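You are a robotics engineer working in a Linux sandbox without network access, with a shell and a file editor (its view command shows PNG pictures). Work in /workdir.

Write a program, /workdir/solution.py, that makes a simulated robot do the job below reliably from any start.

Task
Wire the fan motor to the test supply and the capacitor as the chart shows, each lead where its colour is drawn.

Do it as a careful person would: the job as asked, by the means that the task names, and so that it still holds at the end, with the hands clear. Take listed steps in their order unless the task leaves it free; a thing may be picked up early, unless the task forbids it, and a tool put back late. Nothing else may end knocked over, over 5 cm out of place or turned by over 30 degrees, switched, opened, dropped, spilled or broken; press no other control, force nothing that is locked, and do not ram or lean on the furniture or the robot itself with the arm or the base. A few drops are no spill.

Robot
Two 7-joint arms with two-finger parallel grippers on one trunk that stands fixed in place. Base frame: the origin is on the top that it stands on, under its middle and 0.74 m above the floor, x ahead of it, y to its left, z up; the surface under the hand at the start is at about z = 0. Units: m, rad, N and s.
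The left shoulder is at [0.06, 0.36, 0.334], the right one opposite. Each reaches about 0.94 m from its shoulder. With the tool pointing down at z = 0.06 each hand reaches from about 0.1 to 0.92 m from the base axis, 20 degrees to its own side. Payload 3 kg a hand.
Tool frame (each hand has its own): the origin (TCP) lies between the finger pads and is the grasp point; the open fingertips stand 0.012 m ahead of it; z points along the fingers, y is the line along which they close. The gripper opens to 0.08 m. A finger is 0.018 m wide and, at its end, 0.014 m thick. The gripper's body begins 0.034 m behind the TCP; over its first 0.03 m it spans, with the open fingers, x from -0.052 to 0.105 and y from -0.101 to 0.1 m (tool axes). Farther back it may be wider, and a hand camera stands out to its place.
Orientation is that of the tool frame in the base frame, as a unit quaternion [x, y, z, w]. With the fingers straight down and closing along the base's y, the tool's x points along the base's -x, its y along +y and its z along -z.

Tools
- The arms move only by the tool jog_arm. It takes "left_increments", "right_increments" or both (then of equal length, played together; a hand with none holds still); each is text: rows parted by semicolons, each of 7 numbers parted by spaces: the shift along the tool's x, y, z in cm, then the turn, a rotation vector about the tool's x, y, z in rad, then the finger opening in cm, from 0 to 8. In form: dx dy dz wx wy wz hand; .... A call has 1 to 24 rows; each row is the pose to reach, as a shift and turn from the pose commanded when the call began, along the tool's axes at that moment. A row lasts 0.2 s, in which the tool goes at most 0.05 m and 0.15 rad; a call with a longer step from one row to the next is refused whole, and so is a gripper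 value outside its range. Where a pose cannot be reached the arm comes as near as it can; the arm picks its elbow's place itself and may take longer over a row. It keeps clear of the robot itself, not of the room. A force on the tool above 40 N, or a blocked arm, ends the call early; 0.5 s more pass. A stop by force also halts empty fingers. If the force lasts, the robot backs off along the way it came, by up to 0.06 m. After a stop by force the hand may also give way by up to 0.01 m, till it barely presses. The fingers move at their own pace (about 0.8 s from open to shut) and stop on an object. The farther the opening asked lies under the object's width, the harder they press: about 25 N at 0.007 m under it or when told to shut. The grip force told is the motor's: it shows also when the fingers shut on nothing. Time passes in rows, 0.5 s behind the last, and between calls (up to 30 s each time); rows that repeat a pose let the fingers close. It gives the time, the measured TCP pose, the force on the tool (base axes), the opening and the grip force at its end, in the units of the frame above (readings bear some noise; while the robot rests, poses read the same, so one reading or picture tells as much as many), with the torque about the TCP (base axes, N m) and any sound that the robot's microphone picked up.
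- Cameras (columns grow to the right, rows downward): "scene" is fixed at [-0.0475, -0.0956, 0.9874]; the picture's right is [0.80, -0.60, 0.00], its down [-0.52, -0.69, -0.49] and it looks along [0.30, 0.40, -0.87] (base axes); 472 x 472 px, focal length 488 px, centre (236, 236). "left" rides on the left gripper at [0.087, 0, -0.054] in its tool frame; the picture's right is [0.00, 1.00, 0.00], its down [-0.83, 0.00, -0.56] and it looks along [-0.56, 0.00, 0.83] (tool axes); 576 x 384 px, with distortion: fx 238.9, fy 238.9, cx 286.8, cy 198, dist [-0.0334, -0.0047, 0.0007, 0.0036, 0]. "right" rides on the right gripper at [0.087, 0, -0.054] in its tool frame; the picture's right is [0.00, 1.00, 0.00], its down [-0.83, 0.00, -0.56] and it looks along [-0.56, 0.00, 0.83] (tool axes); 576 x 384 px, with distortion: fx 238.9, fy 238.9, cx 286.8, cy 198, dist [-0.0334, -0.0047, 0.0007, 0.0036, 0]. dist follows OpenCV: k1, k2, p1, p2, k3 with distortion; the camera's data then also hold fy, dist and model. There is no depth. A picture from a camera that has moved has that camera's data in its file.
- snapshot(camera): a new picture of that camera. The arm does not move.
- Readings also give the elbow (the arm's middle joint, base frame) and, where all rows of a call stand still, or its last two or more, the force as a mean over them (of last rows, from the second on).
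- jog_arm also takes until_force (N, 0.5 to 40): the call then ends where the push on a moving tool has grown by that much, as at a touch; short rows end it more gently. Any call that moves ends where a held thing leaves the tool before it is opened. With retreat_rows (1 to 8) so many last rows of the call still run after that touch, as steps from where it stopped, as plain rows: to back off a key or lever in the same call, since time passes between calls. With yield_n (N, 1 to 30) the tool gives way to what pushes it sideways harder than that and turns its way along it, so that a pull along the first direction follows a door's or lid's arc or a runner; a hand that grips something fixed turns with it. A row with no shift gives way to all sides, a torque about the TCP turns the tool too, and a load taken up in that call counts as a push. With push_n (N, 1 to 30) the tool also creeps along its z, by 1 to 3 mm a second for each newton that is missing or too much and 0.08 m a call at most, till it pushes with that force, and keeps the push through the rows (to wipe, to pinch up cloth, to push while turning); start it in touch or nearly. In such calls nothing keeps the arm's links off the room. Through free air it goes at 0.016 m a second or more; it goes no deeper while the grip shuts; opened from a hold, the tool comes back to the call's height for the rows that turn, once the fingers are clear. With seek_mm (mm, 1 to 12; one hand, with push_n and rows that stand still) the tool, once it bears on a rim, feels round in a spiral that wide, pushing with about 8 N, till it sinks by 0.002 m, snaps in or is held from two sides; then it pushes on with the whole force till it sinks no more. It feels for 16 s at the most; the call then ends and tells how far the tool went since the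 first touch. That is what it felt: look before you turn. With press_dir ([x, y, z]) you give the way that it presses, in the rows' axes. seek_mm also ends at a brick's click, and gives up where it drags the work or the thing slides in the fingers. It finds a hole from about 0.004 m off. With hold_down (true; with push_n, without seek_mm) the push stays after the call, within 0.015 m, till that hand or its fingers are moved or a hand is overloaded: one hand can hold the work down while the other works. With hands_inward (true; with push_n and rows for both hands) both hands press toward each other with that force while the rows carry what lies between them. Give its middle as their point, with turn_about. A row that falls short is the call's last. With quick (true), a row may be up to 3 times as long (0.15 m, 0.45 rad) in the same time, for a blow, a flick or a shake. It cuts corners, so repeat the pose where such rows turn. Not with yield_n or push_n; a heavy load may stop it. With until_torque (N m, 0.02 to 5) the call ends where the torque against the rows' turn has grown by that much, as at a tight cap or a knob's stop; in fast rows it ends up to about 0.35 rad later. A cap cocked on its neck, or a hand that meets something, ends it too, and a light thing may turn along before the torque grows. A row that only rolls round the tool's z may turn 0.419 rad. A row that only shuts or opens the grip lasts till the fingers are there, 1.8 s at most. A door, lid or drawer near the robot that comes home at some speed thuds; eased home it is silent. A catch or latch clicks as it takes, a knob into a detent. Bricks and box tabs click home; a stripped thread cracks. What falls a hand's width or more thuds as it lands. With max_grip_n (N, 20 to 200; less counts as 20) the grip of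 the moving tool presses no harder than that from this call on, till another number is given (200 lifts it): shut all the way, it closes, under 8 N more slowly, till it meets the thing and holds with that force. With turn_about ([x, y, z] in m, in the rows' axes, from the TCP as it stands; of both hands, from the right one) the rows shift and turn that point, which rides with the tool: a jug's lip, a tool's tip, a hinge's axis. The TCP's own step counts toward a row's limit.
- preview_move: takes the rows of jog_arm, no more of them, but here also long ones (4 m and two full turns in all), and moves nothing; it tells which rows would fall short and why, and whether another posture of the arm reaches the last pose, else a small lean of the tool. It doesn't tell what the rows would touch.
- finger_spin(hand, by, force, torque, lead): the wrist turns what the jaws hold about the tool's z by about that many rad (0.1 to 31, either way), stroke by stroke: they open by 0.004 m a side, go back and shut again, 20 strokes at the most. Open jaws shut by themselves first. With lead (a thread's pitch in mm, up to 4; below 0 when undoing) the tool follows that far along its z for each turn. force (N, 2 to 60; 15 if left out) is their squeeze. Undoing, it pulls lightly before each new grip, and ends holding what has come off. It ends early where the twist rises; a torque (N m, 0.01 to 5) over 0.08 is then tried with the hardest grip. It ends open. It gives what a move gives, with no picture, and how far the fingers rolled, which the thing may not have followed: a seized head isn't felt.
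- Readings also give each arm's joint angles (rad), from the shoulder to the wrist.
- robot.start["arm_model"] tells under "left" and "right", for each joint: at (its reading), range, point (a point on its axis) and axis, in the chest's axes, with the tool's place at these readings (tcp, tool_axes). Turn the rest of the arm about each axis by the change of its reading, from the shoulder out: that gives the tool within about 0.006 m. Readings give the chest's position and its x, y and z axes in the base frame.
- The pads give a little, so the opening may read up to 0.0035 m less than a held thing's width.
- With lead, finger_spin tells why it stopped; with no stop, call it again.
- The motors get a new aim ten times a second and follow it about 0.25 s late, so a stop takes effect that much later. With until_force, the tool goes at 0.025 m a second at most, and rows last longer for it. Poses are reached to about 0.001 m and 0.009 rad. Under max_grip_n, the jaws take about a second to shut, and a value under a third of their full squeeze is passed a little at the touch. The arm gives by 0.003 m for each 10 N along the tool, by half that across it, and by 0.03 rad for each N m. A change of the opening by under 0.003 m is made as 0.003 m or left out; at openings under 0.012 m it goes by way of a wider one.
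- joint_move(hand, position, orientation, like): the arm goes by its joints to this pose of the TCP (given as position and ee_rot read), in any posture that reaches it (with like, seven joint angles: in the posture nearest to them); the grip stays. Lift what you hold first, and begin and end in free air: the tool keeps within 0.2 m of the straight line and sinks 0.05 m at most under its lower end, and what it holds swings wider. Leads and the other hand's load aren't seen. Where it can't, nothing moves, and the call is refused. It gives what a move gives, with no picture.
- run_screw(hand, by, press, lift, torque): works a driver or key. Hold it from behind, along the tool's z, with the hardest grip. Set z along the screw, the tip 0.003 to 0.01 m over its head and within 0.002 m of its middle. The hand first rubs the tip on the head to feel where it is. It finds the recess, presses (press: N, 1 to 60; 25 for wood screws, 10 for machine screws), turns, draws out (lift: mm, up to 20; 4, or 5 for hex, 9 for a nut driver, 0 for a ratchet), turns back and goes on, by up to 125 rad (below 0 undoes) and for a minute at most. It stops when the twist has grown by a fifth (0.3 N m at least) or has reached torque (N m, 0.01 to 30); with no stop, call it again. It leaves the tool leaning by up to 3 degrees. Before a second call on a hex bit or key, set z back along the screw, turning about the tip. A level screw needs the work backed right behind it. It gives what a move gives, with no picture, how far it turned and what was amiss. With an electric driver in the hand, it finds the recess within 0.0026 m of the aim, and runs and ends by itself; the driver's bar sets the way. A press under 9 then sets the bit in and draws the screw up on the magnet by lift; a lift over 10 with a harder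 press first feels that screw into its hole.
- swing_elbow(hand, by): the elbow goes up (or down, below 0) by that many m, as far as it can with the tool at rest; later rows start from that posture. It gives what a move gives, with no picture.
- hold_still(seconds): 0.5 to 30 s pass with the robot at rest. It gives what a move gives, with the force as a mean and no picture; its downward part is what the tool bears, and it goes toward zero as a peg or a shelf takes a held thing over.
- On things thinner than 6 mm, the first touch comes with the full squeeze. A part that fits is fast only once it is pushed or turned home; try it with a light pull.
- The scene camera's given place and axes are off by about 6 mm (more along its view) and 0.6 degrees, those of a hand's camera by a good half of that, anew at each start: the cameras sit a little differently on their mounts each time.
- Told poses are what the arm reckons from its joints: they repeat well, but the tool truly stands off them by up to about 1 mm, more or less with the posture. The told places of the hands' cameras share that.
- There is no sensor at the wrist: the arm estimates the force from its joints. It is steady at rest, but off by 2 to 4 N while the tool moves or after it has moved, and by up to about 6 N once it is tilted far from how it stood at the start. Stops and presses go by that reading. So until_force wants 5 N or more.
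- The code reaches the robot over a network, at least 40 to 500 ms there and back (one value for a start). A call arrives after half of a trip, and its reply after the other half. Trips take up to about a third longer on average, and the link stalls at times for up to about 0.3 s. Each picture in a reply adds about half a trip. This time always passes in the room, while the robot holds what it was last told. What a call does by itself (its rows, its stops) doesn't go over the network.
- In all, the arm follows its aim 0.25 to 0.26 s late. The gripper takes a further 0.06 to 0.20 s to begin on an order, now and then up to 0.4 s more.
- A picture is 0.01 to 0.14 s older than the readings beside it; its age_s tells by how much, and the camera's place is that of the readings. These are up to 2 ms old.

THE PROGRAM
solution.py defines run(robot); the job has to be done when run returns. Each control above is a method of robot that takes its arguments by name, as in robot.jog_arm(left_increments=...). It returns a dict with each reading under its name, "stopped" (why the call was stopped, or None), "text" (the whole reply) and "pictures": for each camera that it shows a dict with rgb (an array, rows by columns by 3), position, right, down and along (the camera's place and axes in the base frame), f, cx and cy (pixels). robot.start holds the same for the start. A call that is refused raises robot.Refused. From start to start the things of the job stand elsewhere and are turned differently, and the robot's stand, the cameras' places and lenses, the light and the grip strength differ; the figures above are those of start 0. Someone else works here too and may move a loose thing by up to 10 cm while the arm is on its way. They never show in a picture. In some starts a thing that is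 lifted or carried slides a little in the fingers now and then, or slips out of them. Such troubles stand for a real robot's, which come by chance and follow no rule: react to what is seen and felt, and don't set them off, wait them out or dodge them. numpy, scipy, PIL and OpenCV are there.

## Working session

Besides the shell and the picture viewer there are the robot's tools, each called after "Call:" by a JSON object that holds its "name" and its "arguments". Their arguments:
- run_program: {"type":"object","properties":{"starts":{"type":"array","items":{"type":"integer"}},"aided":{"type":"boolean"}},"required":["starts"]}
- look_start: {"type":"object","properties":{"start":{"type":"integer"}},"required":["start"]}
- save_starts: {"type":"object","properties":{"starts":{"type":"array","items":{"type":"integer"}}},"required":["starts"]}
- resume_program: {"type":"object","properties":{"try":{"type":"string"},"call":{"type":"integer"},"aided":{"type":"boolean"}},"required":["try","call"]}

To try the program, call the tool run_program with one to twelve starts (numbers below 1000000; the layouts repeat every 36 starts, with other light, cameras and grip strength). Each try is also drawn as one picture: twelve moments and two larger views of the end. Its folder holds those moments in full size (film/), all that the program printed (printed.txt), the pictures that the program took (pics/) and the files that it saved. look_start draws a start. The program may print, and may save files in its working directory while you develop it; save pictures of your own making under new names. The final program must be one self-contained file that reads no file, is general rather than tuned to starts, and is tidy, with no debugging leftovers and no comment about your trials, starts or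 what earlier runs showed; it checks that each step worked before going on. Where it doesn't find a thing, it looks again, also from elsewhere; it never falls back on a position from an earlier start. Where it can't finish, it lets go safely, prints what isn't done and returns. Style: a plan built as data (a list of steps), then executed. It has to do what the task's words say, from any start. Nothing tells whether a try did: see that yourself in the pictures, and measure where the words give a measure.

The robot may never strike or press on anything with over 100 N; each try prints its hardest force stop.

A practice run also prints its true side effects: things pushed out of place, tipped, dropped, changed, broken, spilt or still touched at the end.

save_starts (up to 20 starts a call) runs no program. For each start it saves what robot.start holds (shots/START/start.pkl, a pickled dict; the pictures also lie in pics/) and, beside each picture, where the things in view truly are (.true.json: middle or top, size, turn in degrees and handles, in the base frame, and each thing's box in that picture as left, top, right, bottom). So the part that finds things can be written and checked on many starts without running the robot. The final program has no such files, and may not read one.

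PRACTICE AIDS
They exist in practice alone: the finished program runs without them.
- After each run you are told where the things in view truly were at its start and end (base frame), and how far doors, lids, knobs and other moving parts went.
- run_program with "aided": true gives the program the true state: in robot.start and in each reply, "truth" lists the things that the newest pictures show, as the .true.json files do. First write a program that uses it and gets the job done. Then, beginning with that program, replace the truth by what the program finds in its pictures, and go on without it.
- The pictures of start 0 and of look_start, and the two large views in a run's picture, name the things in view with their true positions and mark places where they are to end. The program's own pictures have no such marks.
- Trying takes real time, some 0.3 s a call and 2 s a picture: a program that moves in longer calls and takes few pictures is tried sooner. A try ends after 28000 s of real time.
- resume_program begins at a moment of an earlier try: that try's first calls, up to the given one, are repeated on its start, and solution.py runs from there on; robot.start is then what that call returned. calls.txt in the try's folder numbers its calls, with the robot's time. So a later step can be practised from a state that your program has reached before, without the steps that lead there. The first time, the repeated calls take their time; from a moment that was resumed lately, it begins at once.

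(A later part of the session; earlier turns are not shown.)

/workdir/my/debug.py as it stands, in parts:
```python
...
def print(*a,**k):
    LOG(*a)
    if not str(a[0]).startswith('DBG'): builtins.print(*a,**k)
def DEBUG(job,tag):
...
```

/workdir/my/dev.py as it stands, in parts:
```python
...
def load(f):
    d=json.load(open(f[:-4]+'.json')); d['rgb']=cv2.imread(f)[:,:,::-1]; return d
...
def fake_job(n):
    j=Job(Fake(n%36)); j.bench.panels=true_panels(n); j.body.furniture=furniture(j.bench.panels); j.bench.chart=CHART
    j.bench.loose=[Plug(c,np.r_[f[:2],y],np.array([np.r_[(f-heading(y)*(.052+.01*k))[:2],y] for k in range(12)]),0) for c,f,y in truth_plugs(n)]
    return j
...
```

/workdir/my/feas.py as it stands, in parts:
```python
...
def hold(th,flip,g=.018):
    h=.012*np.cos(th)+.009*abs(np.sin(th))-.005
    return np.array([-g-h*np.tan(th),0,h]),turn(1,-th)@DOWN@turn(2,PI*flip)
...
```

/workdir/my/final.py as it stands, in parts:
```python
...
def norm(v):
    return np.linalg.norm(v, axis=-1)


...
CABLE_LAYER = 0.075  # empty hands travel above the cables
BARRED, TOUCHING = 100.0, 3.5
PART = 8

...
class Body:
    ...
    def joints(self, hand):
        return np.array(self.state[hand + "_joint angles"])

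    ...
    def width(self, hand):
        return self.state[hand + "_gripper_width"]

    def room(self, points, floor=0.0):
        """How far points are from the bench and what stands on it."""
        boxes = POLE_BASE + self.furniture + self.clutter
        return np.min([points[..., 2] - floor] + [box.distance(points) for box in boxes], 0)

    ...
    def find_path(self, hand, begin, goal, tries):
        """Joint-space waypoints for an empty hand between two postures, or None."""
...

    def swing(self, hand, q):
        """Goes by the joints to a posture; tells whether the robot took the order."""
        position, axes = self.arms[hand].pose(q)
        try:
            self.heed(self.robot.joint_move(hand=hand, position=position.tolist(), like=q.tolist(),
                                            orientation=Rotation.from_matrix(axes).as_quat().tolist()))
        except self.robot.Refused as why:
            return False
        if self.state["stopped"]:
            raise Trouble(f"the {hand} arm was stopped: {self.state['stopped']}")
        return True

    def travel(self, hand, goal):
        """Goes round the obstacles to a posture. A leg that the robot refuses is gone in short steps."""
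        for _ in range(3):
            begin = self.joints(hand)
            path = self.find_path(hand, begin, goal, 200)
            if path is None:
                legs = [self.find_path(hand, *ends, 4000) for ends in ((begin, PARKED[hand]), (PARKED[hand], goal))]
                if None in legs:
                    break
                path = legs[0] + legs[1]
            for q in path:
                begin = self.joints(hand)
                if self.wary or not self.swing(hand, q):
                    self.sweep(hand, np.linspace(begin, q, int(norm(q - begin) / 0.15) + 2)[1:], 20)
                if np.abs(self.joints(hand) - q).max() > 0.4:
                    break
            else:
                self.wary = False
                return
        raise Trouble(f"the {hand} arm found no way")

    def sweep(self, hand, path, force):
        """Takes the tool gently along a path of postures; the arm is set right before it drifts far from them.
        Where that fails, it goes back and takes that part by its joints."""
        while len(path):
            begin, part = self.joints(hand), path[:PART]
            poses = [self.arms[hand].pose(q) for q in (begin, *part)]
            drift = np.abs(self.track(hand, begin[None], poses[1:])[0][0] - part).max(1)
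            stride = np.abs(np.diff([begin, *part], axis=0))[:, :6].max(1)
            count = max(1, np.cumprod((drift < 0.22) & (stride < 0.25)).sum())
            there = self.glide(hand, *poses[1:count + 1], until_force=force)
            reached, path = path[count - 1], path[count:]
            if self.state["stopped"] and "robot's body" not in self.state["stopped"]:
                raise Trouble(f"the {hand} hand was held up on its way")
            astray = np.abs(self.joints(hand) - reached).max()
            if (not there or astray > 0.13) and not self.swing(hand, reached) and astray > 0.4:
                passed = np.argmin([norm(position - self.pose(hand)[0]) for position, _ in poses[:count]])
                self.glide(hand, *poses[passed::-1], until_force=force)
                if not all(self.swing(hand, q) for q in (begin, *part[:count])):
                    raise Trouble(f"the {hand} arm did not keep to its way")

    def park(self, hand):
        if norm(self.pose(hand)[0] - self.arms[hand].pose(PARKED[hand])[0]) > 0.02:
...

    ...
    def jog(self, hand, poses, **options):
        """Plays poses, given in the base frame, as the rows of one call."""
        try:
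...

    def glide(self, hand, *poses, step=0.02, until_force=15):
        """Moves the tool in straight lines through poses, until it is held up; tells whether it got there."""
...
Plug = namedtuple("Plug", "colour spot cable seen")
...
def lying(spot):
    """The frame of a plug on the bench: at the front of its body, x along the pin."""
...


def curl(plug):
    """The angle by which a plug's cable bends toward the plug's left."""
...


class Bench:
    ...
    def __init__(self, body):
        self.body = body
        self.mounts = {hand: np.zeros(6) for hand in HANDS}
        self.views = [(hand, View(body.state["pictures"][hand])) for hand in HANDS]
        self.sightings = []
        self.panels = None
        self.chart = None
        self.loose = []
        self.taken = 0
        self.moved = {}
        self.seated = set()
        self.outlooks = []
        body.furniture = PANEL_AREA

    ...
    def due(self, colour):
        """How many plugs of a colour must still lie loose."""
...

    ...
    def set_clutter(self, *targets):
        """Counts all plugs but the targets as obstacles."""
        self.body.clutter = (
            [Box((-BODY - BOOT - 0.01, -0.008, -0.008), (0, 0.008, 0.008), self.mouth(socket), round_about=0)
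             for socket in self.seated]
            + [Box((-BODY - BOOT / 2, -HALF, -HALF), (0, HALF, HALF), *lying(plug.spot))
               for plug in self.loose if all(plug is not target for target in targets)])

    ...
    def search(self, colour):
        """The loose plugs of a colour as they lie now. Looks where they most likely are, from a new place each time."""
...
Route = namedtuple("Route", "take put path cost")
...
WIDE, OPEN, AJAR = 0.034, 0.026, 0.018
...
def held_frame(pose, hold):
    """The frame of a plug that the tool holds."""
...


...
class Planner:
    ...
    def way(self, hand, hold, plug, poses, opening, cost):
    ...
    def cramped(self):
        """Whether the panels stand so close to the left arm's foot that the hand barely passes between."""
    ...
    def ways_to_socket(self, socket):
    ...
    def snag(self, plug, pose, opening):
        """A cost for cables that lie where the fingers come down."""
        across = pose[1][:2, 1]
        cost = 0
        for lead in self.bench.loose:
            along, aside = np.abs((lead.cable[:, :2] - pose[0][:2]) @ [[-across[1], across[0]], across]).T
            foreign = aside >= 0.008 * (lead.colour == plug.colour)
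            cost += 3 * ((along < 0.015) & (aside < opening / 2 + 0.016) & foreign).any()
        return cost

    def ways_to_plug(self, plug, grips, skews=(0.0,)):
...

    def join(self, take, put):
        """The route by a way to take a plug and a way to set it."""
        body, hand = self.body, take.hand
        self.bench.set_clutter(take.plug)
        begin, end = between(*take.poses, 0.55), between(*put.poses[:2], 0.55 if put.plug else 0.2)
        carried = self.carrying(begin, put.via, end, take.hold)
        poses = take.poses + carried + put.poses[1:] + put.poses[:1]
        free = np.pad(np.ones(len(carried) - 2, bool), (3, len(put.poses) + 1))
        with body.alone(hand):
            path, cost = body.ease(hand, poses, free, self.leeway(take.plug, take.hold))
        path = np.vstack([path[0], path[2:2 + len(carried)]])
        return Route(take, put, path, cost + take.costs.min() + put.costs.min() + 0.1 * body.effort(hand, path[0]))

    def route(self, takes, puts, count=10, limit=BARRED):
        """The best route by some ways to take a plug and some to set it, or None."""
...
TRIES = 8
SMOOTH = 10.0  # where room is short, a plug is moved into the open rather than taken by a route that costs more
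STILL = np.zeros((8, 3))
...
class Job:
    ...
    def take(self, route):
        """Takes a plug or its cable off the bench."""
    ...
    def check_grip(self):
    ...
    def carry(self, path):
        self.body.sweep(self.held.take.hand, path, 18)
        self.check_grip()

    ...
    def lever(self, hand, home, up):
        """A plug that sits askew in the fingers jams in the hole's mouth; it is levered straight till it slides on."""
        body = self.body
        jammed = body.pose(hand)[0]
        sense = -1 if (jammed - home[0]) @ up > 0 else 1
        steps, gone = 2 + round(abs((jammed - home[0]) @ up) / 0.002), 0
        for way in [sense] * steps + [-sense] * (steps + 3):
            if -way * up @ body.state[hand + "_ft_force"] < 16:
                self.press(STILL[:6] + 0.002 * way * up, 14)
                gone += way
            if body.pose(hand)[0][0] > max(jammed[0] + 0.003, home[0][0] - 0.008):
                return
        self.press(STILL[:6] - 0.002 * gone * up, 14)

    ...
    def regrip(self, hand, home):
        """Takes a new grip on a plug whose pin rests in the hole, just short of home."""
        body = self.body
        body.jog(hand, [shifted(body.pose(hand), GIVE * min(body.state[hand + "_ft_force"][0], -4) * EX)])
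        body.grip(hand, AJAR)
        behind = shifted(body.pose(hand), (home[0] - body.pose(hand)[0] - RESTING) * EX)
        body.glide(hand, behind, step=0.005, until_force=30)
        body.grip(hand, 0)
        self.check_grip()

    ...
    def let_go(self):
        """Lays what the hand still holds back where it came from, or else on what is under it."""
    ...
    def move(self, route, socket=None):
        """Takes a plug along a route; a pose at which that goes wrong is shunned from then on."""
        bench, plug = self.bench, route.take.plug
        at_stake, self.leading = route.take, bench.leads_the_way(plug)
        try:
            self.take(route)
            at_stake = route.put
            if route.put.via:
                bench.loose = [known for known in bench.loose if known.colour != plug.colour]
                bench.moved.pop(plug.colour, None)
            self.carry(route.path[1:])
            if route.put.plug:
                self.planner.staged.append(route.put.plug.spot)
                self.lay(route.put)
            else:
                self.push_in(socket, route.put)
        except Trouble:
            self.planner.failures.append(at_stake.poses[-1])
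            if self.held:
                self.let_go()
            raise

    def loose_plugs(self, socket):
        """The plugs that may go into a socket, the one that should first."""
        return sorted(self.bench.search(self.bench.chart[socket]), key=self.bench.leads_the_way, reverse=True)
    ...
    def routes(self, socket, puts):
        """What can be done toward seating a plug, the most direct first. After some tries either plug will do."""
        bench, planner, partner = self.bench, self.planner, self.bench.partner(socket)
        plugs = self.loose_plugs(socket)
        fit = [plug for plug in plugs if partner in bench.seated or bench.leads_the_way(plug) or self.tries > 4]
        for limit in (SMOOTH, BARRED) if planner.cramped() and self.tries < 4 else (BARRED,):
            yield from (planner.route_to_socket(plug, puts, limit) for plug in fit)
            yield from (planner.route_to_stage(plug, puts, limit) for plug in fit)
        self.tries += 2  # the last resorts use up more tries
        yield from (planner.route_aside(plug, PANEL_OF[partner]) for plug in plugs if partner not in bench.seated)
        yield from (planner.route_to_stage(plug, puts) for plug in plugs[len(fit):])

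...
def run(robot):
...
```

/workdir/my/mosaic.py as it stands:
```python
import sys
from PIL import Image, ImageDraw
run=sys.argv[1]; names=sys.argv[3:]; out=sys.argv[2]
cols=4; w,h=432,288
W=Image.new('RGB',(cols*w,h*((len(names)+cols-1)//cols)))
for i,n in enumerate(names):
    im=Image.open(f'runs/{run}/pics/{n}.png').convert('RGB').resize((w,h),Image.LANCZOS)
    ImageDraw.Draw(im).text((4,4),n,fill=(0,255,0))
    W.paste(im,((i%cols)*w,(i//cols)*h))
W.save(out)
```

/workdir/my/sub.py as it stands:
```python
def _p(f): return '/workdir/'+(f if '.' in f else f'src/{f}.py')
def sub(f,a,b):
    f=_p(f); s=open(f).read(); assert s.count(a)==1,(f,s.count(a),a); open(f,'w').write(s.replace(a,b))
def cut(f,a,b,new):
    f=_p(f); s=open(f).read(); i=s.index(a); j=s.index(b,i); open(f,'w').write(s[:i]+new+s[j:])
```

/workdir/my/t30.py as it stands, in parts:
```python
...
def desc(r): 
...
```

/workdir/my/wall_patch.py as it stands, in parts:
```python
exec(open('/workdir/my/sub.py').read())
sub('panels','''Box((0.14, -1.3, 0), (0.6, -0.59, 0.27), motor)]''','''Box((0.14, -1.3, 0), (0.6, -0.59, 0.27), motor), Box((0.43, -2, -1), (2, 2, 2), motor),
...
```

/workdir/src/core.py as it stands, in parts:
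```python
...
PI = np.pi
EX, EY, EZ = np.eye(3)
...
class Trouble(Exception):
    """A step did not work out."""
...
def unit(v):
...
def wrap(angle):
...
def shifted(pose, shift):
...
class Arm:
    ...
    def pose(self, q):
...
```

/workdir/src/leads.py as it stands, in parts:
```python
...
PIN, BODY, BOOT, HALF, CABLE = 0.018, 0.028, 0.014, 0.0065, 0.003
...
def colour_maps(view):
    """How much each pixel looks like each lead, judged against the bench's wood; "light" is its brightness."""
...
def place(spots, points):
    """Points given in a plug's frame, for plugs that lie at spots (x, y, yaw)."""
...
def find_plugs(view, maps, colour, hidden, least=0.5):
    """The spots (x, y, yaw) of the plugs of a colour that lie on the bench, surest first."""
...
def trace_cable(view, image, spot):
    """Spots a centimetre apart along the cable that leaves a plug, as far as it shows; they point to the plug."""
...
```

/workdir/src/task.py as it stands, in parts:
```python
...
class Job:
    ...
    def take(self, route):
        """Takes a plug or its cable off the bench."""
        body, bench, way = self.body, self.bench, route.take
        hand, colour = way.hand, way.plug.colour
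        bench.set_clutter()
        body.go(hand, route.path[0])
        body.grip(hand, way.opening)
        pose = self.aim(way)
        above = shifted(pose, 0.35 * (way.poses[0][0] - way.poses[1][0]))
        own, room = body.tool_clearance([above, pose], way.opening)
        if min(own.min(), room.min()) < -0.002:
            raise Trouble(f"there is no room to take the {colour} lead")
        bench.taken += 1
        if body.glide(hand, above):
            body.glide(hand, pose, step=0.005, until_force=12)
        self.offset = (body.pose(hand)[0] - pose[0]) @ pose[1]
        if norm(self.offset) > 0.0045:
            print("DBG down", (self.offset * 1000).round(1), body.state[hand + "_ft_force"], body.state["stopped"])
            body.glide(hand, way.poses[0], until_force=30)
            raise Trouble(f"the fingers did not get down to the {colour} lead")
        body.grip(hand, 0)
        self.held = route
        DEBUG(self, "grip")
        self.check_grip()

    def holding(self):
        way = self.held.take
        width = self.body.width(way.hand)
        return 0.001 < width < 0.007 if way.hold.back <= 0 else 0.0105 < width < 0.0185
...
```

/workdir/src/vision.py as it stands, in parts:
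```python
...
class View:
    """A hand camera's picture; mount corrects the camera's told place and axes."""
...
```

View /workdir/runs/072_start405/film.png

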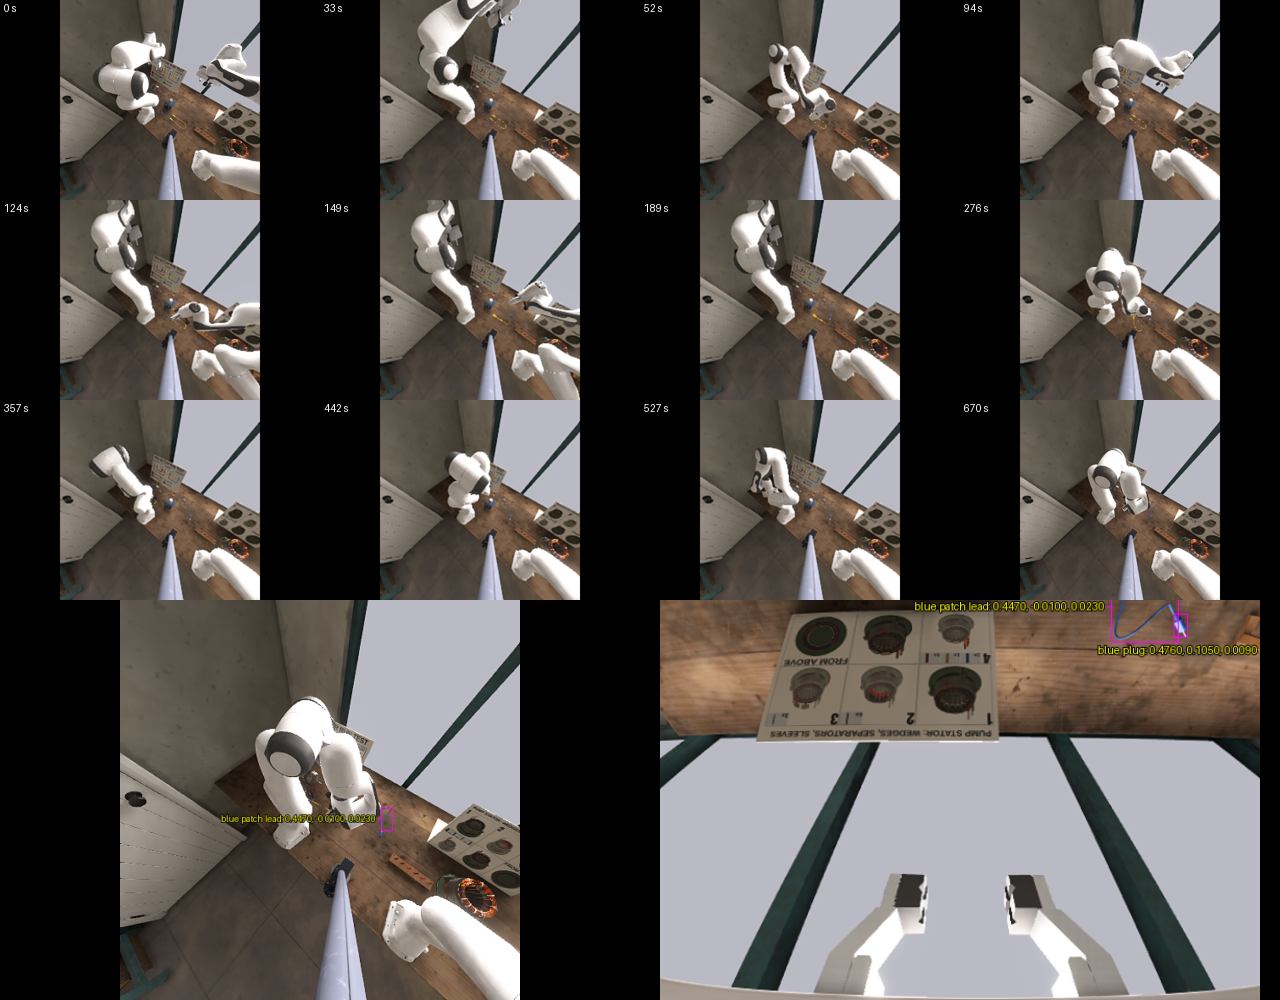

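```bash
cd /workdir && python my/mosaic.py 072_start405 my/z.png 041_left 087_right 093_left 098_left 106_left 111_left 150_left 160_left 174_left 181_left 192_left 200_left; for n in 174 181 192 200; do cut -c1-150 runs/072_start405/pics/${n}_left.json; echo; done
```

```text
{"position": [0.1982, 0.6297, 0.2979], "right": [0.0003, -1.0, 0.0009], "down": [-0.91, 0.0001, 0.4146], "along": [-0.4146, -0.0009, -0.91], "f": 238.

{"position": [0.2289, 0.5269, 0.1034], "right": [0.6756, -0.7372, 0.0019], "down": [-0.4831, -0.4408, 0.7565], "along": [-0.5569, -0.5121, -0.654], "f

{"position": [0.1339, 0.7018, 0.1037], "right": [0.6611, -0.7503, 0.0012], "down": [-0.4913, -0.4318, 0.7564], "along": [-0.567, -0.5007, -0.6541], "f

{"position": [0.025, 0.5953, 0.1206], "right": [-0.5847, 0.8113, -0.0], "down": [0.6277, 0.4525, 0.6334], "along": [0.5139, 0.3703, -0.7739], "f": 238
```

View /workdir/my/z.png

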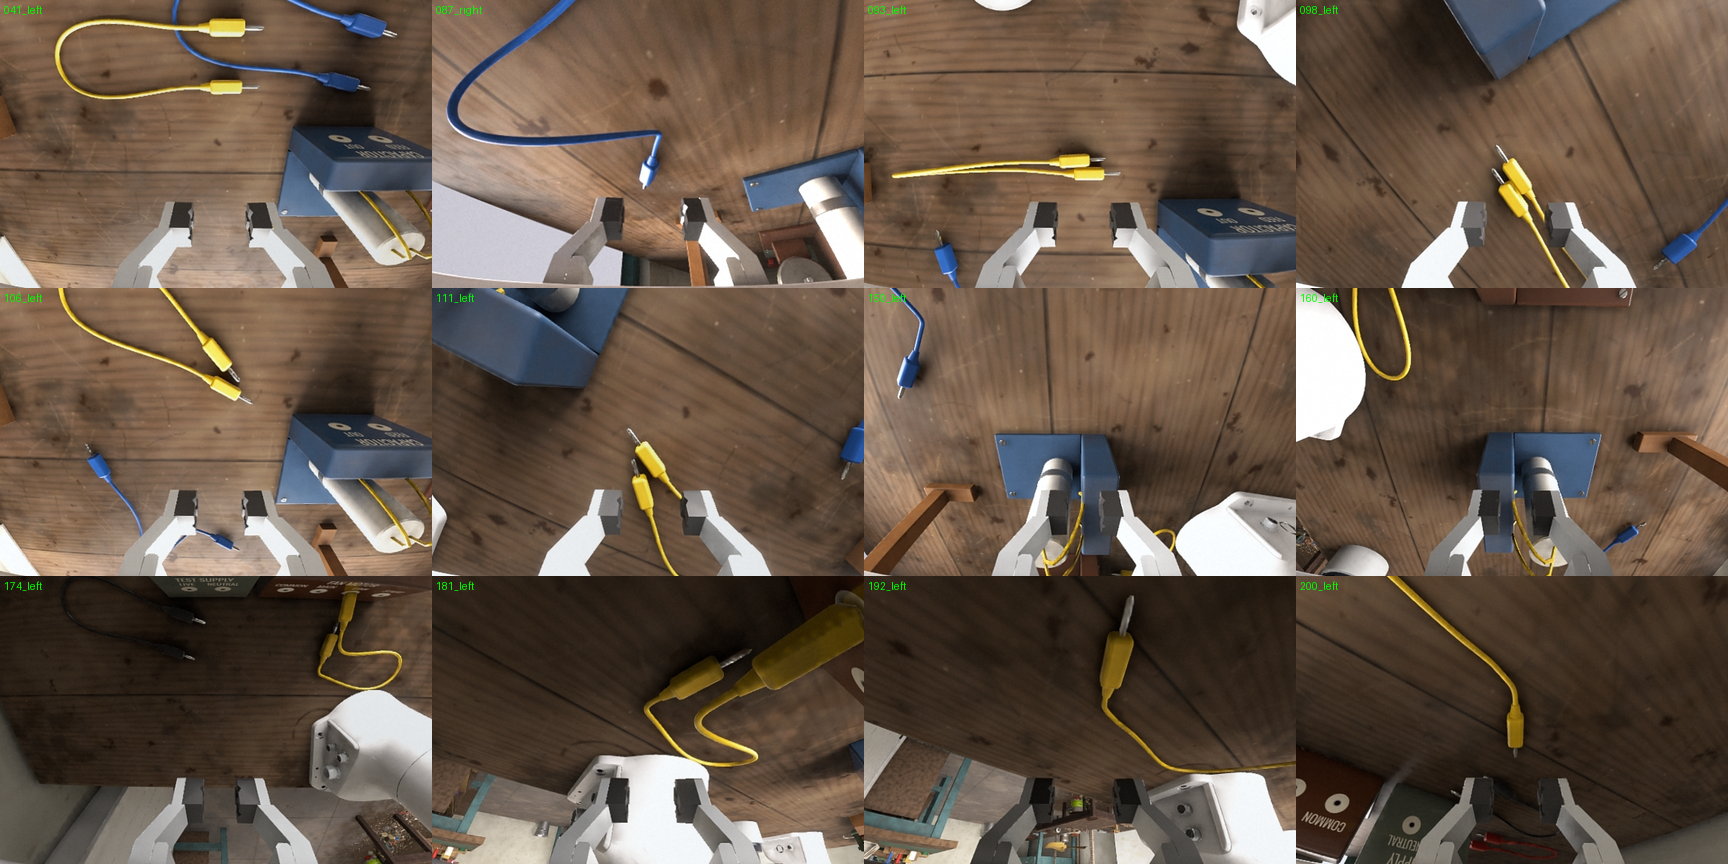

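```bash
cd /workdir && cat my/resume_hack.py; grep -n "def fake_job" -A16 my/dev.py; grep -n "def furniture" -A26 src/panels.py; python - <<'E'
import cv2,glob,numpy as np
f=sorted(glob.glob('/workdir/runs/072_start405/film/*'))[-1]; im=cv2.imread(f); h,w=im.shape[:2]; o=(w-h)//2; print(im.shape)
c=im[int(.42*h):int(.66*h),o+int(.42*h):o+int(.72*h)]
cv2.imwrite('/workdir/my/z.png',cv2.resize((255*(c/255)**.8).astype(np.uint8),(750,600),interpolation=cv2.INTER_CUBIC))
E
```

```text
_run=run
def run(robot):
    robot.start['pictures']={h:robot.snapshot(camera=h)['pictures'][h] for h in HANDS}
    if 'arm_model' not in robot.start: raise SystemExit('no arm model')
    _run(robot)
55:def fake_job(n):
56-    j=Job(Fake(n%36)); j.bench.panels=true_panels(n); j.body.furniture=furniture(j.bench.panels); j.bench.chart=CHART
57-    j.bench.loose=[Plug(c,np.r_[f[:2],y],np.array([np.r_[(f-heading(y)*(.052+.01*k))[:2],y] for k in range(12)]),0) for c,f,y in truth_plugs(n)]
58-    return j
59-def scatter(x,y,c,xr,yr,cr,W=560,H=380,gx=None,gy=None):
60-    im=np.full((H,W,3),255,np.uint8); X=lambda v:int((v-xr[0])/(xr[1]-xr[0])*W); Y=lambda v:int(H-(v-yr[0])/(yr[1]-yr[0])*H)
61-    for v in np.arange(np.ceil(xr[0]/gx)*gx,xr[1],gx): cv2.line(im,(X(v),0),(X(v),H),(215,)*3); cv2.putText(im,'%g'%round(v,4),(X(v)+2,H-3),0,.35,(0,0,0))
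62-    for v in np.arange(np.ceil(yr[0]/gy)*gy,yr[1],gy): cv2.line(im,(0,Y(v)),(W,Y(v)),(215,)*3); cv2.putText(im,'%g'%round(v,4),(2,Y(v)-2),0,.35,(0,0,0))
63-    col=cv2.applyColorMap((ramp(np.array(c,float),*cr)*255).astype(np.uint8)[:,None],cv2.COLORMAP_JET)[:,0]
64-    for a,b,k in zip(x,y,col): cv2.circle(im,(X(a),Y(b)),2,[int(v*.85) for v in k],-1)
65-    return im
84:def furniture(panels):
85-    """The panels and the fixed things round them, out to the room's walls, as obstacles."""
86-    supply, motor, capacitor = np.c_[panels, np.zeros(3)]
87-    return [Box((0, -0.055, 0), (0.078, 0.055, 0.126), supply), Box((0, -0.055, 0), (0.14, 0.055, 0.004), supply),
88-            Box((0, -0.085, 0), (0.028, 0.085, 0.086), motor), Box((0, -0.085, 0), (0.14, 0.085, 0.004), motor),
89-            Box((0.04, -0.025, 0.04), (0.13, 0.064, 0.13), motor, round_about=1),
90-            Box((0.05, -0.025, 0), (0.12, 0.064, 0.06), motor), Box((0.08, -0.08, 0.08), (0.09, 0, 0.09), motor),
91-            Box((0, -0.049, 0), (0.028, 0.049, 0.086), capacitor), Box((0, -0.049, 0), (0.14, 0.049, 0.004), capacitor),
92-            Box((0.029, -0.024, 0), (0.077, 0.024, 0.135), capacitor, round_about=2),
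93-            Box((0, -0.22, -0.02), (0.3, 0.22, 0), *easel_frame(panels)),
94-            Box((0.18, -0.225, 0), (0.33, -0.195, 0.15), motor), Box((0.18, 0.115, 0), (0.33, 0.145, 0.15), motor),
95-            Box((-2, 0.53, 0), (2, 1, 2), motor), Box((-0.09, -1.3, 0), (0.6, -0.62, 0.15), motor),
96-            Box((0.14, -1.3, 0), (0.6, -0.59, 0.27), motor), Box((0.43, -2, -1), (2, 2, 2), motor),
97-            Box((-2, 0.41, -1), (-0.49, 2, 2), motor)]
98-
99-
100-def read_chart(view, panels):
101-    """The colour that the chart draws at each socket, or None if its row of dots is not all seen."""
102-    origin, axes = easel_frame(panels)
103-    up, left = np.meshgrid(np.arange(0.01, 0.28, 0.001), np.arange(0.21, -0.21, -0.001), indexing="ij")
104-    tint = view.sample(tints(view), origin + np.stack([up, left, 0 * up], -1) @ axes.T)
105-    light, red, blue = np.moveaxis(np.nan_to_num(tint - np.nanmedian(tint, (0, 1))), -1, 0)
106-    inks = {"red": red > 0.55, "yellow": (blue < -0.55) & (red < 0.45), "blue": blue - red > 0.6,
107-            "black": (light < -0.65) & (np.abs(red) < 0.25) & (np.abs(blue) < 0.25)}
108-    dots = []
109-    for colour, ink in inks.items():
110-        depth = ndimage.distance_transform_edt(ink)
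(400, 640, 3)
```

View /workdir/my/z.png

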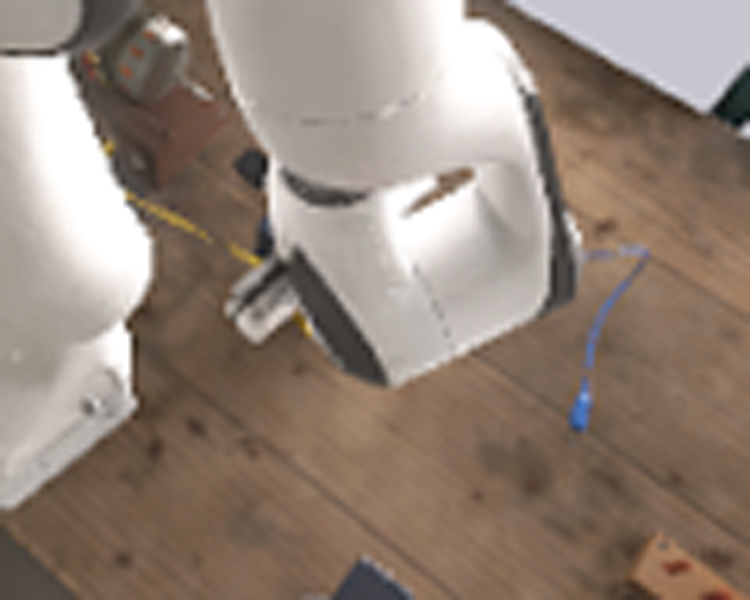

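```bash
cd /workdir && python - <<'E'
import pickle,glob,numpy as np,re,collections
F=[]
for f in glob.glob('/workdir/runs/06[15]*/snap*.pkl')+glob.glob('/workdir/runs/056*/snap*.pkl'):
    s=pickle.load(open(f,'rb'))['state']
    F+=[np.linalg.norm(s[h+'_ft_force']) for h in ('left','right')]
print(len(F),np.percentile(F,[50,90,99,99.8,100]).round(1))
W=collections.Counter(); B=[]
for f in glob.glob('/workdir/runs/0[456]*/log.txt'):
    for l in open(f):
        m=re.search(r'(grip|before) inhand.* w ([\d.]+)',l)
        if m: W[round(float(m[2])*2000)/2]+=1
        m=re.search(r'before inhand.* F \[(.*?)\]',l)
        if m: B.append(np.linalg.norm(np.array(m[1].split(),float)))
print(sorted(W.items())); print(len(B),np.percentile(B,[50,90,99,100]).round(1))
E
grep -h "DBG sweep" runs/0[456]*/log.txt | grep -v "None$" | sed 's/.*\] //' | sed 's/[0-9.]\+/N/g' | sort | uniq -c | sort -rn | cut -c1-260 | head; grep -A3 "DBG sweep.*\(push\|touch\|limit\)" runs/06[0-6]*/log.txt | cut -c6-330 | head -24; cat my/build.py | head -40
```

```text
1820 [1.8 3.  4.9 5.9 7. ]
[(0.0, 1), (2.0, 3), (2.5, 10), (11.5, 5), (12.0, 1038), (12.5, 160), (13.0, 11), (15.5, 3), (16.0, 3), (16.5, 6), (17.0, 1)]
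356 [2.2 3.7 5.6 7.8]
    137 stopped in row N (left hand): the force on the tool changed by as much as was asked; the commanded pose now lies on the row's line, as far along as the tool got
      6 stopped in row N (right hand): the force on the tool changed by as much as was asked; the commanded pose now lies on the row's line, as far along as the tool got
      5 stopped in row N (left hand): the arm was blocked (arm near the robot's body); the commanded pose is now the measured one
      2 stopped in row N (left hand): the force on the tool passed its limit at N N (the readings are from after the stop); the commanded pose is now the measured one
064_start243/log.txt:DBG sweep False 1 0.42 [-0.45 -0.03  0.4   0.02 -0.04 -0.01 -0.04] [0.194 0.231 0.118] stopped in row 1 (left hand): the force on the tool passed its limit at 63 N (the readings are from after the stop); the commanded pose is now the measured one
064_start243/log.txt-the left hand was held up on its way
064_start243/log.txt-DBG sweep True 4 0.11 [-0.12  0.    0.12  0.    0.02 -0.01 -0.03] [0.212 0.127 0.139] None
064_start243/log.txt-DBG sweep True 6 0.22 [-0.09  0.    0.09 -0.   -0.01 -0.02  0.01] [0.303 0.055 0.177] None
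import re,ast,sys
HEAD='''"""Wires the fan motor to the test supply and the capacitor as the chart shows.

The hand cameras find the sockets, read the chart and find the loose plugs. A plan of steps then seats the plugs one by
one. Each is taken, carried on a route that lays its lead clear of the robot, and pushed in until it snaps.
"""
'''
raw=''.join(open(f'/workdir/src/{f}.py').read() for f in ('core','motion','vision','leads','panels','bench','plan','task'))
s=''.join(l for l in raw.splitlines(True) if 'DBG' not in l and 'DEBUG(' not in l)
s=HEAD+s; ast.parse(s); open('/workdir/my/final.py','w').write(s); print(len(s.splitlines()),'lines; longest',max(map(len,s.splitlines())))
if sys.argv[1:]==['dev']: open('/workdir/solution.py','w').write(HEAD+raw+open('/workdir/my/debug.py').read())
if sys.argv[1:]==['final']: open('/workdir/solution.py','w').write(s)
```

```bash
cd /workdir && grep -B0 -E "(grip|before) inhand.* w 0.01[4-9]" runs/0[456]*/log.txt | cut -c6-130; grep -c "DBG sweep.*changed by as much" runs/0[456]*/log.txt | grep -v ":0" | tr '\n' ' ' | sed 's/runs\///g;s/\/log.txt//g'; echo; grep -h -A4 "DBG sweep.*changed by as much" runs/06[3-6]*/log.txt | sed 's/stopped in row//;s/the force on the tool//;s/; the commanded.*//;s/\[[^]]*\]//' | cut -c1-140 | head -40
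```

```text
040_start2/log.txt:   grip inhand [ 4.6 -0.3  2.4] tilt 90 w 0.0166 t 651.1

040_start2/log.txt:   before inhand [4.2 0.5 2.9] tilt 90 w 0.0165 t 713.1

044_start11/log.txt:   grip inhand [ 0.5 -0.2  2.8] tilt 90 w 0.016 t 483.6

044_start11/log.txt:   before inhand [0.2 0.5 2. ] tilt 90 w 0.0158 F [ 0  3 -1] t 540.7

044_start26/log.txt:   grip inhand [-0.3  1.9  0.2] tilt 90 w 0.0156 t 724.7

044_start26/log.txt:   before inhand [ 0.1  1.8 -0.3] tilt 89 w 0.0156 F [1 1 1] t 743.3

060_start10/log.txt:   grip inhand [1.6 0.3 2.5] tilt 90 w 0.0167 t 852.2

060_start10/log.txt:   before inhand [ 1.5 -0.4  2.4] tilt 89 w 0.0167 F [-2 -2  1] t 865.1

064_start243/log.txt:   grip inhand [ 1.8 -0.5  1.4] tilt 90 w 0.0156 t 1551.7

064_start281/log.txt:   grip inhand [ 1.8 -0.   2.4] tilt 90 w 0.0165 t 1284.0

064_start281/log.txt:   grip inhand [-0.3  0.3  2.7] tilt 90 w 0.0159 t 1869.4

064_start317/log.txt:   grip inhand [ 1.3 -0.2  1.6] tilt 89 w 0.017 t 904.3

064_start317/log.txt:   before inhand [ 2.  -0.7  0.3] tilt 84 w 0.0163 F [ 0  0 -1] t 1000.9
043_start11:6 043_start14:1 043_start17:1 057_start10:4 057_start27:18 057_start63:95 063_start135:2 064_start243:3 064_start281:7 064_start315:4 064_start317:1 065_start279:1 
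DBG sweep False 1 0.05  [0.183 0.453 0.102]  4 (left hand):  changed by as much as was asked
DBG trace g 20,45,9/-4,11,-3
DBG sweep False 1 0.02  [0.183 0.453 0.102]  1 (left hand):  changed by as much as was asked
the left hand was held up on its way
DBG note 15 yel(0.294,0.219,-121)11 blu(0.304,0.183,78)8 blu(0.355,0.173,75)11
DBG note 16 yel(0.294,0.220,-55)24 blu(0.303,0.184,79)28 blu(0.355,0.173,75)11
there is no way to take the yellow lead to LINK
--
DBG sweep False 1 0.17  [0.173 0.454 0.099]  2 (left hand):  changed by as much as was asked
DBG trace g 26,34,10/-1,20,-10 4,13,0.7/122.0,90
DBG sweep True 8 0.12  [0.248 0.347 0.117] None
DBG trace g 23,33,10/3,26,-10 4,12,0.7/111.0,90
DBG sweep True 2 0.21  [0.217 0.327 0.12 ] None
--
DBG sweep False 1 0.04  [0.172 0.451 0.092]  2 (left hand):  changed by as much as was asked
the plug did not snap into START
DBG note 24 blu(0.084,0.182,-144)5
DBG note 25 yel(0.108,0.234,-120)17 blu(0.084,0.183,-145)28
DBG note 26 yel(0.182,0.499,3)2 yel(0.108,0.234,-120)17 blu(0.176,0.452,-4)0 blu(0.084,0.183,-145)28
--
DBG sweep False 3 0.2  [0.16  0.485 0.079]  10 (left hand):  changed by as much as was asked
DBG trace g 18,47,8/17,5,-15
DBG sweep True 4 0.12  [0.16  0.468 0.089] None
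DBG trace g 24,40,9/-6,2,-14
DBG sweep True 1 0.08  [0.212 0.406 0.097] None
--
DBG sweep False 3 0.19  [0.22  0.33  0.123]  2 (left hand):  changed by as much as was asked
the plug did not snap into LINK
DBG note 13 yel(0.104,0.219,-124)12 blu(0.206,0.177,94)11 blu(0.259,0.180,91)7
DBG note 14 yel(0.140,0.351,95)9 yel(0.104,0.219,-124)12 blu(0.257,0.180,94)28 blu(0.205,0.176,94)28
there is no way to take the yellow lead to LINK
--
DBG sweep False 3 0.21  [0.174 0.447 0.092]  6 (left hand):  changed by as much as was asked
DBG trace g 19,46,8/12,5,-15 9,15,0.7/155.0,90
DBG sweep False 8 0.04  [0.171 0.453 0.091]  4 (left hand):  changed by as much as was asked
the left hand was held up on its way
DBG note 21 blu(0.084,0.139,-123)9
DBG note 22 yel(0.105,0.219,-122)27 yel(0.143,0.354,94)10 blu(0.085,0.139,-123)28
DBG note 23 bla(0.068,0.743,-85)5 yel(0.144,0.349,95)10 yel(0.105,0.219,-122)27 blu(0.181,0.474,40)26 blu(0.085,0.139,-123)28
--
```

```bash
cd /workdir && export OMP_NUM_THREADS=1 && python - <<'E'
exec(open('my/sub.py').read())
sub('motion','''BARRED, TOUCHING = 100.0, 3.5
''','''LOAD = 11.0  # a force beyond this is more than the error of its reading
BARRED, TOUCHING = 100.0, 3.5
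''')
sub('motion','''    def room(self, points, floor=0.0):''','''    def force(self, hand):
        return np.array(self.state[hand + "_ft_force"])

    def room(self, points, floor=0.0):''')
sub('motion','''    def swing(self, hand, q):''','''    def give_way(self, hand):
        """Yields to what pulls or pushes the hand, so that no move begins under load; tells whether there was any."""
        for count in range(8):
            if norm(self.force(hand)) < LOAD:
                break
            self.wary = True
            self.jog(hand, [shifted(self.pose(hand), 0.001 * i * unit(self.force(hand))) for i in range(1, 5)])
            print("DBG give", self.force(hand).round(), self.pose(hand)[0].round(3), self.state["stopped"])
        return count > 0

    def swing(self, hand, q):''')
sub('motion','''        for _ in range(3):
            begin = self.joints(hand)
            path = self.find_path(hand, begin, goal, 200)''','''        self.give_way(hand)
        for _ in range(3):
            begin = self.joints(hand)
            path = self.find_path(hand, begin, goal, 200)''')
sub('motion','''int(norm(q - begin) / 0.15) + 2)[1:], 20)''','''int(norm(q - begin) / 0.15) + 2)[1:])''')
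sub('motion','''    def sweep(self, hand, path, force):''','''    def sweep(self, hand, path):''')
sub('motion','''        while len(path):
            begin, part''','''        self.give_way(hand)
        step = 0.003 if self.wary else 0.02
        while len(path):
            begin, part''')
sub('motion','''*poses[1:count + 1], until_force=force)''','''*poses[1:count + 1], step=step)''')
sub('motion','''            if self.state["stopped"] and "robot's body" not in self.state["stopped"]:
                raise''','''            stopped = self.state["stopped"] and "robot's body" not in self.state["stopped"]
            if self.give_way(hand) or stopped:
                self.wary = True
                raise''')
sub('motion','''                self.glide(hand, *poses[passed::-1], until_force=force)
                if not all(''','''                self.glide(hand, *poses[passed::-1], step=step)
                if self.wary or not all(''')
sub('task','''path, 18)''','''path)''')
sub('task','''body.state[hand + "_ft_force"] < 16''','''body.force(hand) < 16''')
sub('task','''min(body.state[hand + "_ft_force"][0], -4)''','''min(body.force(hand)[0], -4)''')
sub('task','''            if self.held:
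                self.let_go()
            raise
''','''            if self.held:
                self.let_go()
            if self.body.wary:
                self.body.park(route.take.hand)
            raise
''')
sub('task','''        DEBUG(self, "grip")
        self.check_grip()
''','''        DEBUG(self, "grip")
        self.check_grip()
        bench.set_clutter(*bench.plugs_at(pose[0]))
        if body.width(hand) > 0.014 and self.planner.snag(way.plug, pose, WIDE):
            raise Trouble(f"the fingers caught more than one {colour} plug")
''')
sub('task','''SMOOTH = 10.0  # where room is short, a plug is moved into the open rather than taken by a route that costs more''',
'''SMOOTH, FAIR = 10.0, 28.0  # a plug is moved into the open rather than taken by a dearer route, if room is short or not''')
sub('task','''(SMOOTH, BARRED) if planner.cramped() and self.tries < 4 else (BARRED,):''','''(SMOOTH if planner.cramped() else FAIR, BARRED) if self.tries < 4 else (BARRED,):''')
sub('plan','''        """A cost for cables that lie where the fingers come down."""
        across = pose[1][:2, 1]
        cost = 0
        for lead in self.bench.loose:
            along, aside = np.abs((lead.cable[:, :2] - pose[0][:2]) @ [[-across[1], across[0]], across]).T
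            foreign = aside >= 0.008 * (lead.colour == plug.colour)
            cost += 3 * ((along < 0.015) & (aside < opening / 2 + 0.016) & foreign).any()
        return cost
''','''        """A cost for cables that lie where the fingers come down, and for other plugs that would get between them."""
        def offsets(points):
            x, y = pose[1][:2, 1]
            return np.abs((points[:, :2] - pose[0][:2]) @ [[-y, x], [x, y]]).T

        cost = 0
        for lead in self.bench.loose:
            along, aside = offsets(lead.cable)
            foreign = aside >= 0.008 * (lead.colour == plug.colour)
            cost += 3 * ((along < 0.015) & (aside < opening / 2 + 0.016) & foreign).any()
        for lead in self.bench.bystanders:
            along, aside = offsets(place(lead.spot, np.linspace((-BODY - BOOT / 2, 0), (PIN, 0), 9)))
            cost += 30 * ((along < 0.011) & (aside < opening / 2 + 0.003)).any()
        return cost
''')
sub('plan','''    def join(self, take, put):''','''    def strangles(self, plug, frames):
        """Whether a plug that passes through frames winds its half seated lead into a loop and draws that tight."""
        anchor = self.bench.anchor(plug.colour)
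        if anchor is None:
            return False
        spans = np.array([(origin - anchor) @ axes for origin, axes in frames]) - (BODY + BOOT) * EX
        winding = np.abs(np.unwrap(np.r_[-0.6 * curl(plug), np.arctan2(spans[:, 1], spans[:, 0])]))[1:]
        return ((winding > max(winding[0], PI) + 0.5) & (norm(spans) > 0.2)).any()

    def join(self, take, put):''')
sub('plan','''        poses = take.poses + carried + put.poses[1:] + put.poses[:1]
''','''        if self.strangles(take.plug, [held_frame(pose, take.hold) for pose in carried]):
            return Route(take, put, None, np.inf)
        poses = take.poses + carried + put.poses[1:] + put.poses[:1]
''')
sub('bench','''        self.loose = []
        self.taken''','''        self.loose, self.bystanders = [], []
        self.taken''')
sub('bench','''        self.body.clutter = (
''','''        self.bystanders = [plug for plug in self.loose if all(plug is not target for target in targets)]
        self.body.clutter = (
''')
sub('bench','''*lying(plug.spot))
               for plug in self.loose if all(plug is not target for target in targets)])''','''*lying(plug.spot)) for plug in self.bystanders])''')
sub('task','''        bench.set_clutter(*bench.plugs_at(pose[0]))
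''','')
sub('task','''caught more than one {colour} plug''','''caught more than the {colour} plug''')
E
python my/build.py; grep -n "def place" -A8 src/leads.py src/vision.py src/core.py | head -14
cat > my/t110.py <<'E'
exec(open('/workdir/my/t30.py').read().split("def best")[0]); P=builtins.print
def seen(j,run,name):
    v=View(load(f'/workdir/runs/{run}/pics/{name}.png')); m=colour_maps(v)
    return [Plug(c,s,trace_cable(v,m[c],s),0) for c in ('yellow','blue') for s,_ in find_plugs(v,m,c,lambda p:np.zeros(len(p),bool),.65)[:j.bench.due(c)]]
f=lambda s:f'({s[0]:.3f},{s[1]:.3f},{np.degrees(wrap(s[2])):.0f})'
def one(a):
    run,name,s,*seated=a.split(); j=fake_job(int(run.split('start')[1])%36); b=j.bench; b.seated=set(seated); b.loose=seen(j,run,name); t=time.time()
    b.search=b.plugs; o=[a,[(p.colour,f(p.spot),len(p.cable),round(curl(p),1)) for p in b.loose]]
    r=next(filter(None,j.routes(s,j.planner.ways_to_socket(s))),None)
    return o+[r and (f(r.take.plug.spot),desc(r),r.take.hold.back,r.take.hold.site,r.put.plug and f(r.put.plug.spot)),round(time.time()-t)]
if __name__=='__main__':
    with Pool(2) as p:
        for o in p.imap(one,sys.argv[1:]): P(*o,flush=True)
E
timeout 400 python my/t110.py "072_start405 106_left LINK" "072_start405 200_left FEED LINK" "072_start405 093_left LINK" "072_start405 174_left FEED LINK"
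```

```text
1966 lines; longest 120
src/leads.py:48:def place(spots, points):
src/leads.py-49-    """Points given in a plug's frame, for plugs that lie at spots (x, y, yaw)."""
src/leads.py-50-    cos, sin = np.cos(spots[..., 2:]), np.sin(spots[..., 2:])
src/leads.py-51-    x = spots[..., :1] + cos * points[:, 0] - sin * points[:, 1]
src/leads.py-52-    y = spots[..., 1:2] + sin * points[:, 0] + cos * points[:, 1]
src/leads.py-53-    return np.stack([x, y, np.full_like(x, HALF)], -1)
src/leads.py-54-
src/leads.py-55-
src/leads.py-56-def outline_match(view, image, shapes, blur):
072_start405 106_left LINK [('yellow', '(0.212,0.104,41)', 5, np.float64(-0.2)), ('yellow', '(0.241,0.115,58)', 16, np.float64(0.8)), ('blue', '(0.315,-0.065,-163)', 12, np.float64(0.5))] ('(0.241,0.115,58)', 'l1/0c:5', 0.0, (np.float64(-0.08102756428429372), np.float64(-0.008547300969481485), np.float64(0.2250000000000001)), '(0.295,0.085,60)') 54
072_start405 200_left FEED LINK [('yellow', '(0.116,0.666,37)', 11, np.float64(-0.9))] None 42
072_start405 093_left LINK [('yellow', '(0.217,0.104,92)', 19, np.float64(-0.2)), ('yellow', '(0.232,0.118,88)', 20, np.float64(-0.2)), ('blue', '(0.314,-0.066,-163)', 1, np.float64(0.2))] ('(0.232,0.118,88)', 'l1/0c:8', 0.0, (np.float64(-0.0818875527244883), np.float64(-1.3252764789092057e-17), np.float64(-2.220446049250313e-16)), '(0.295,0.085,90)') 14
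072_start405 174_left FEED LINK [('yellow', '(0.213,0.456,-9)', 28, np.float64(-4.7))] None 6
```

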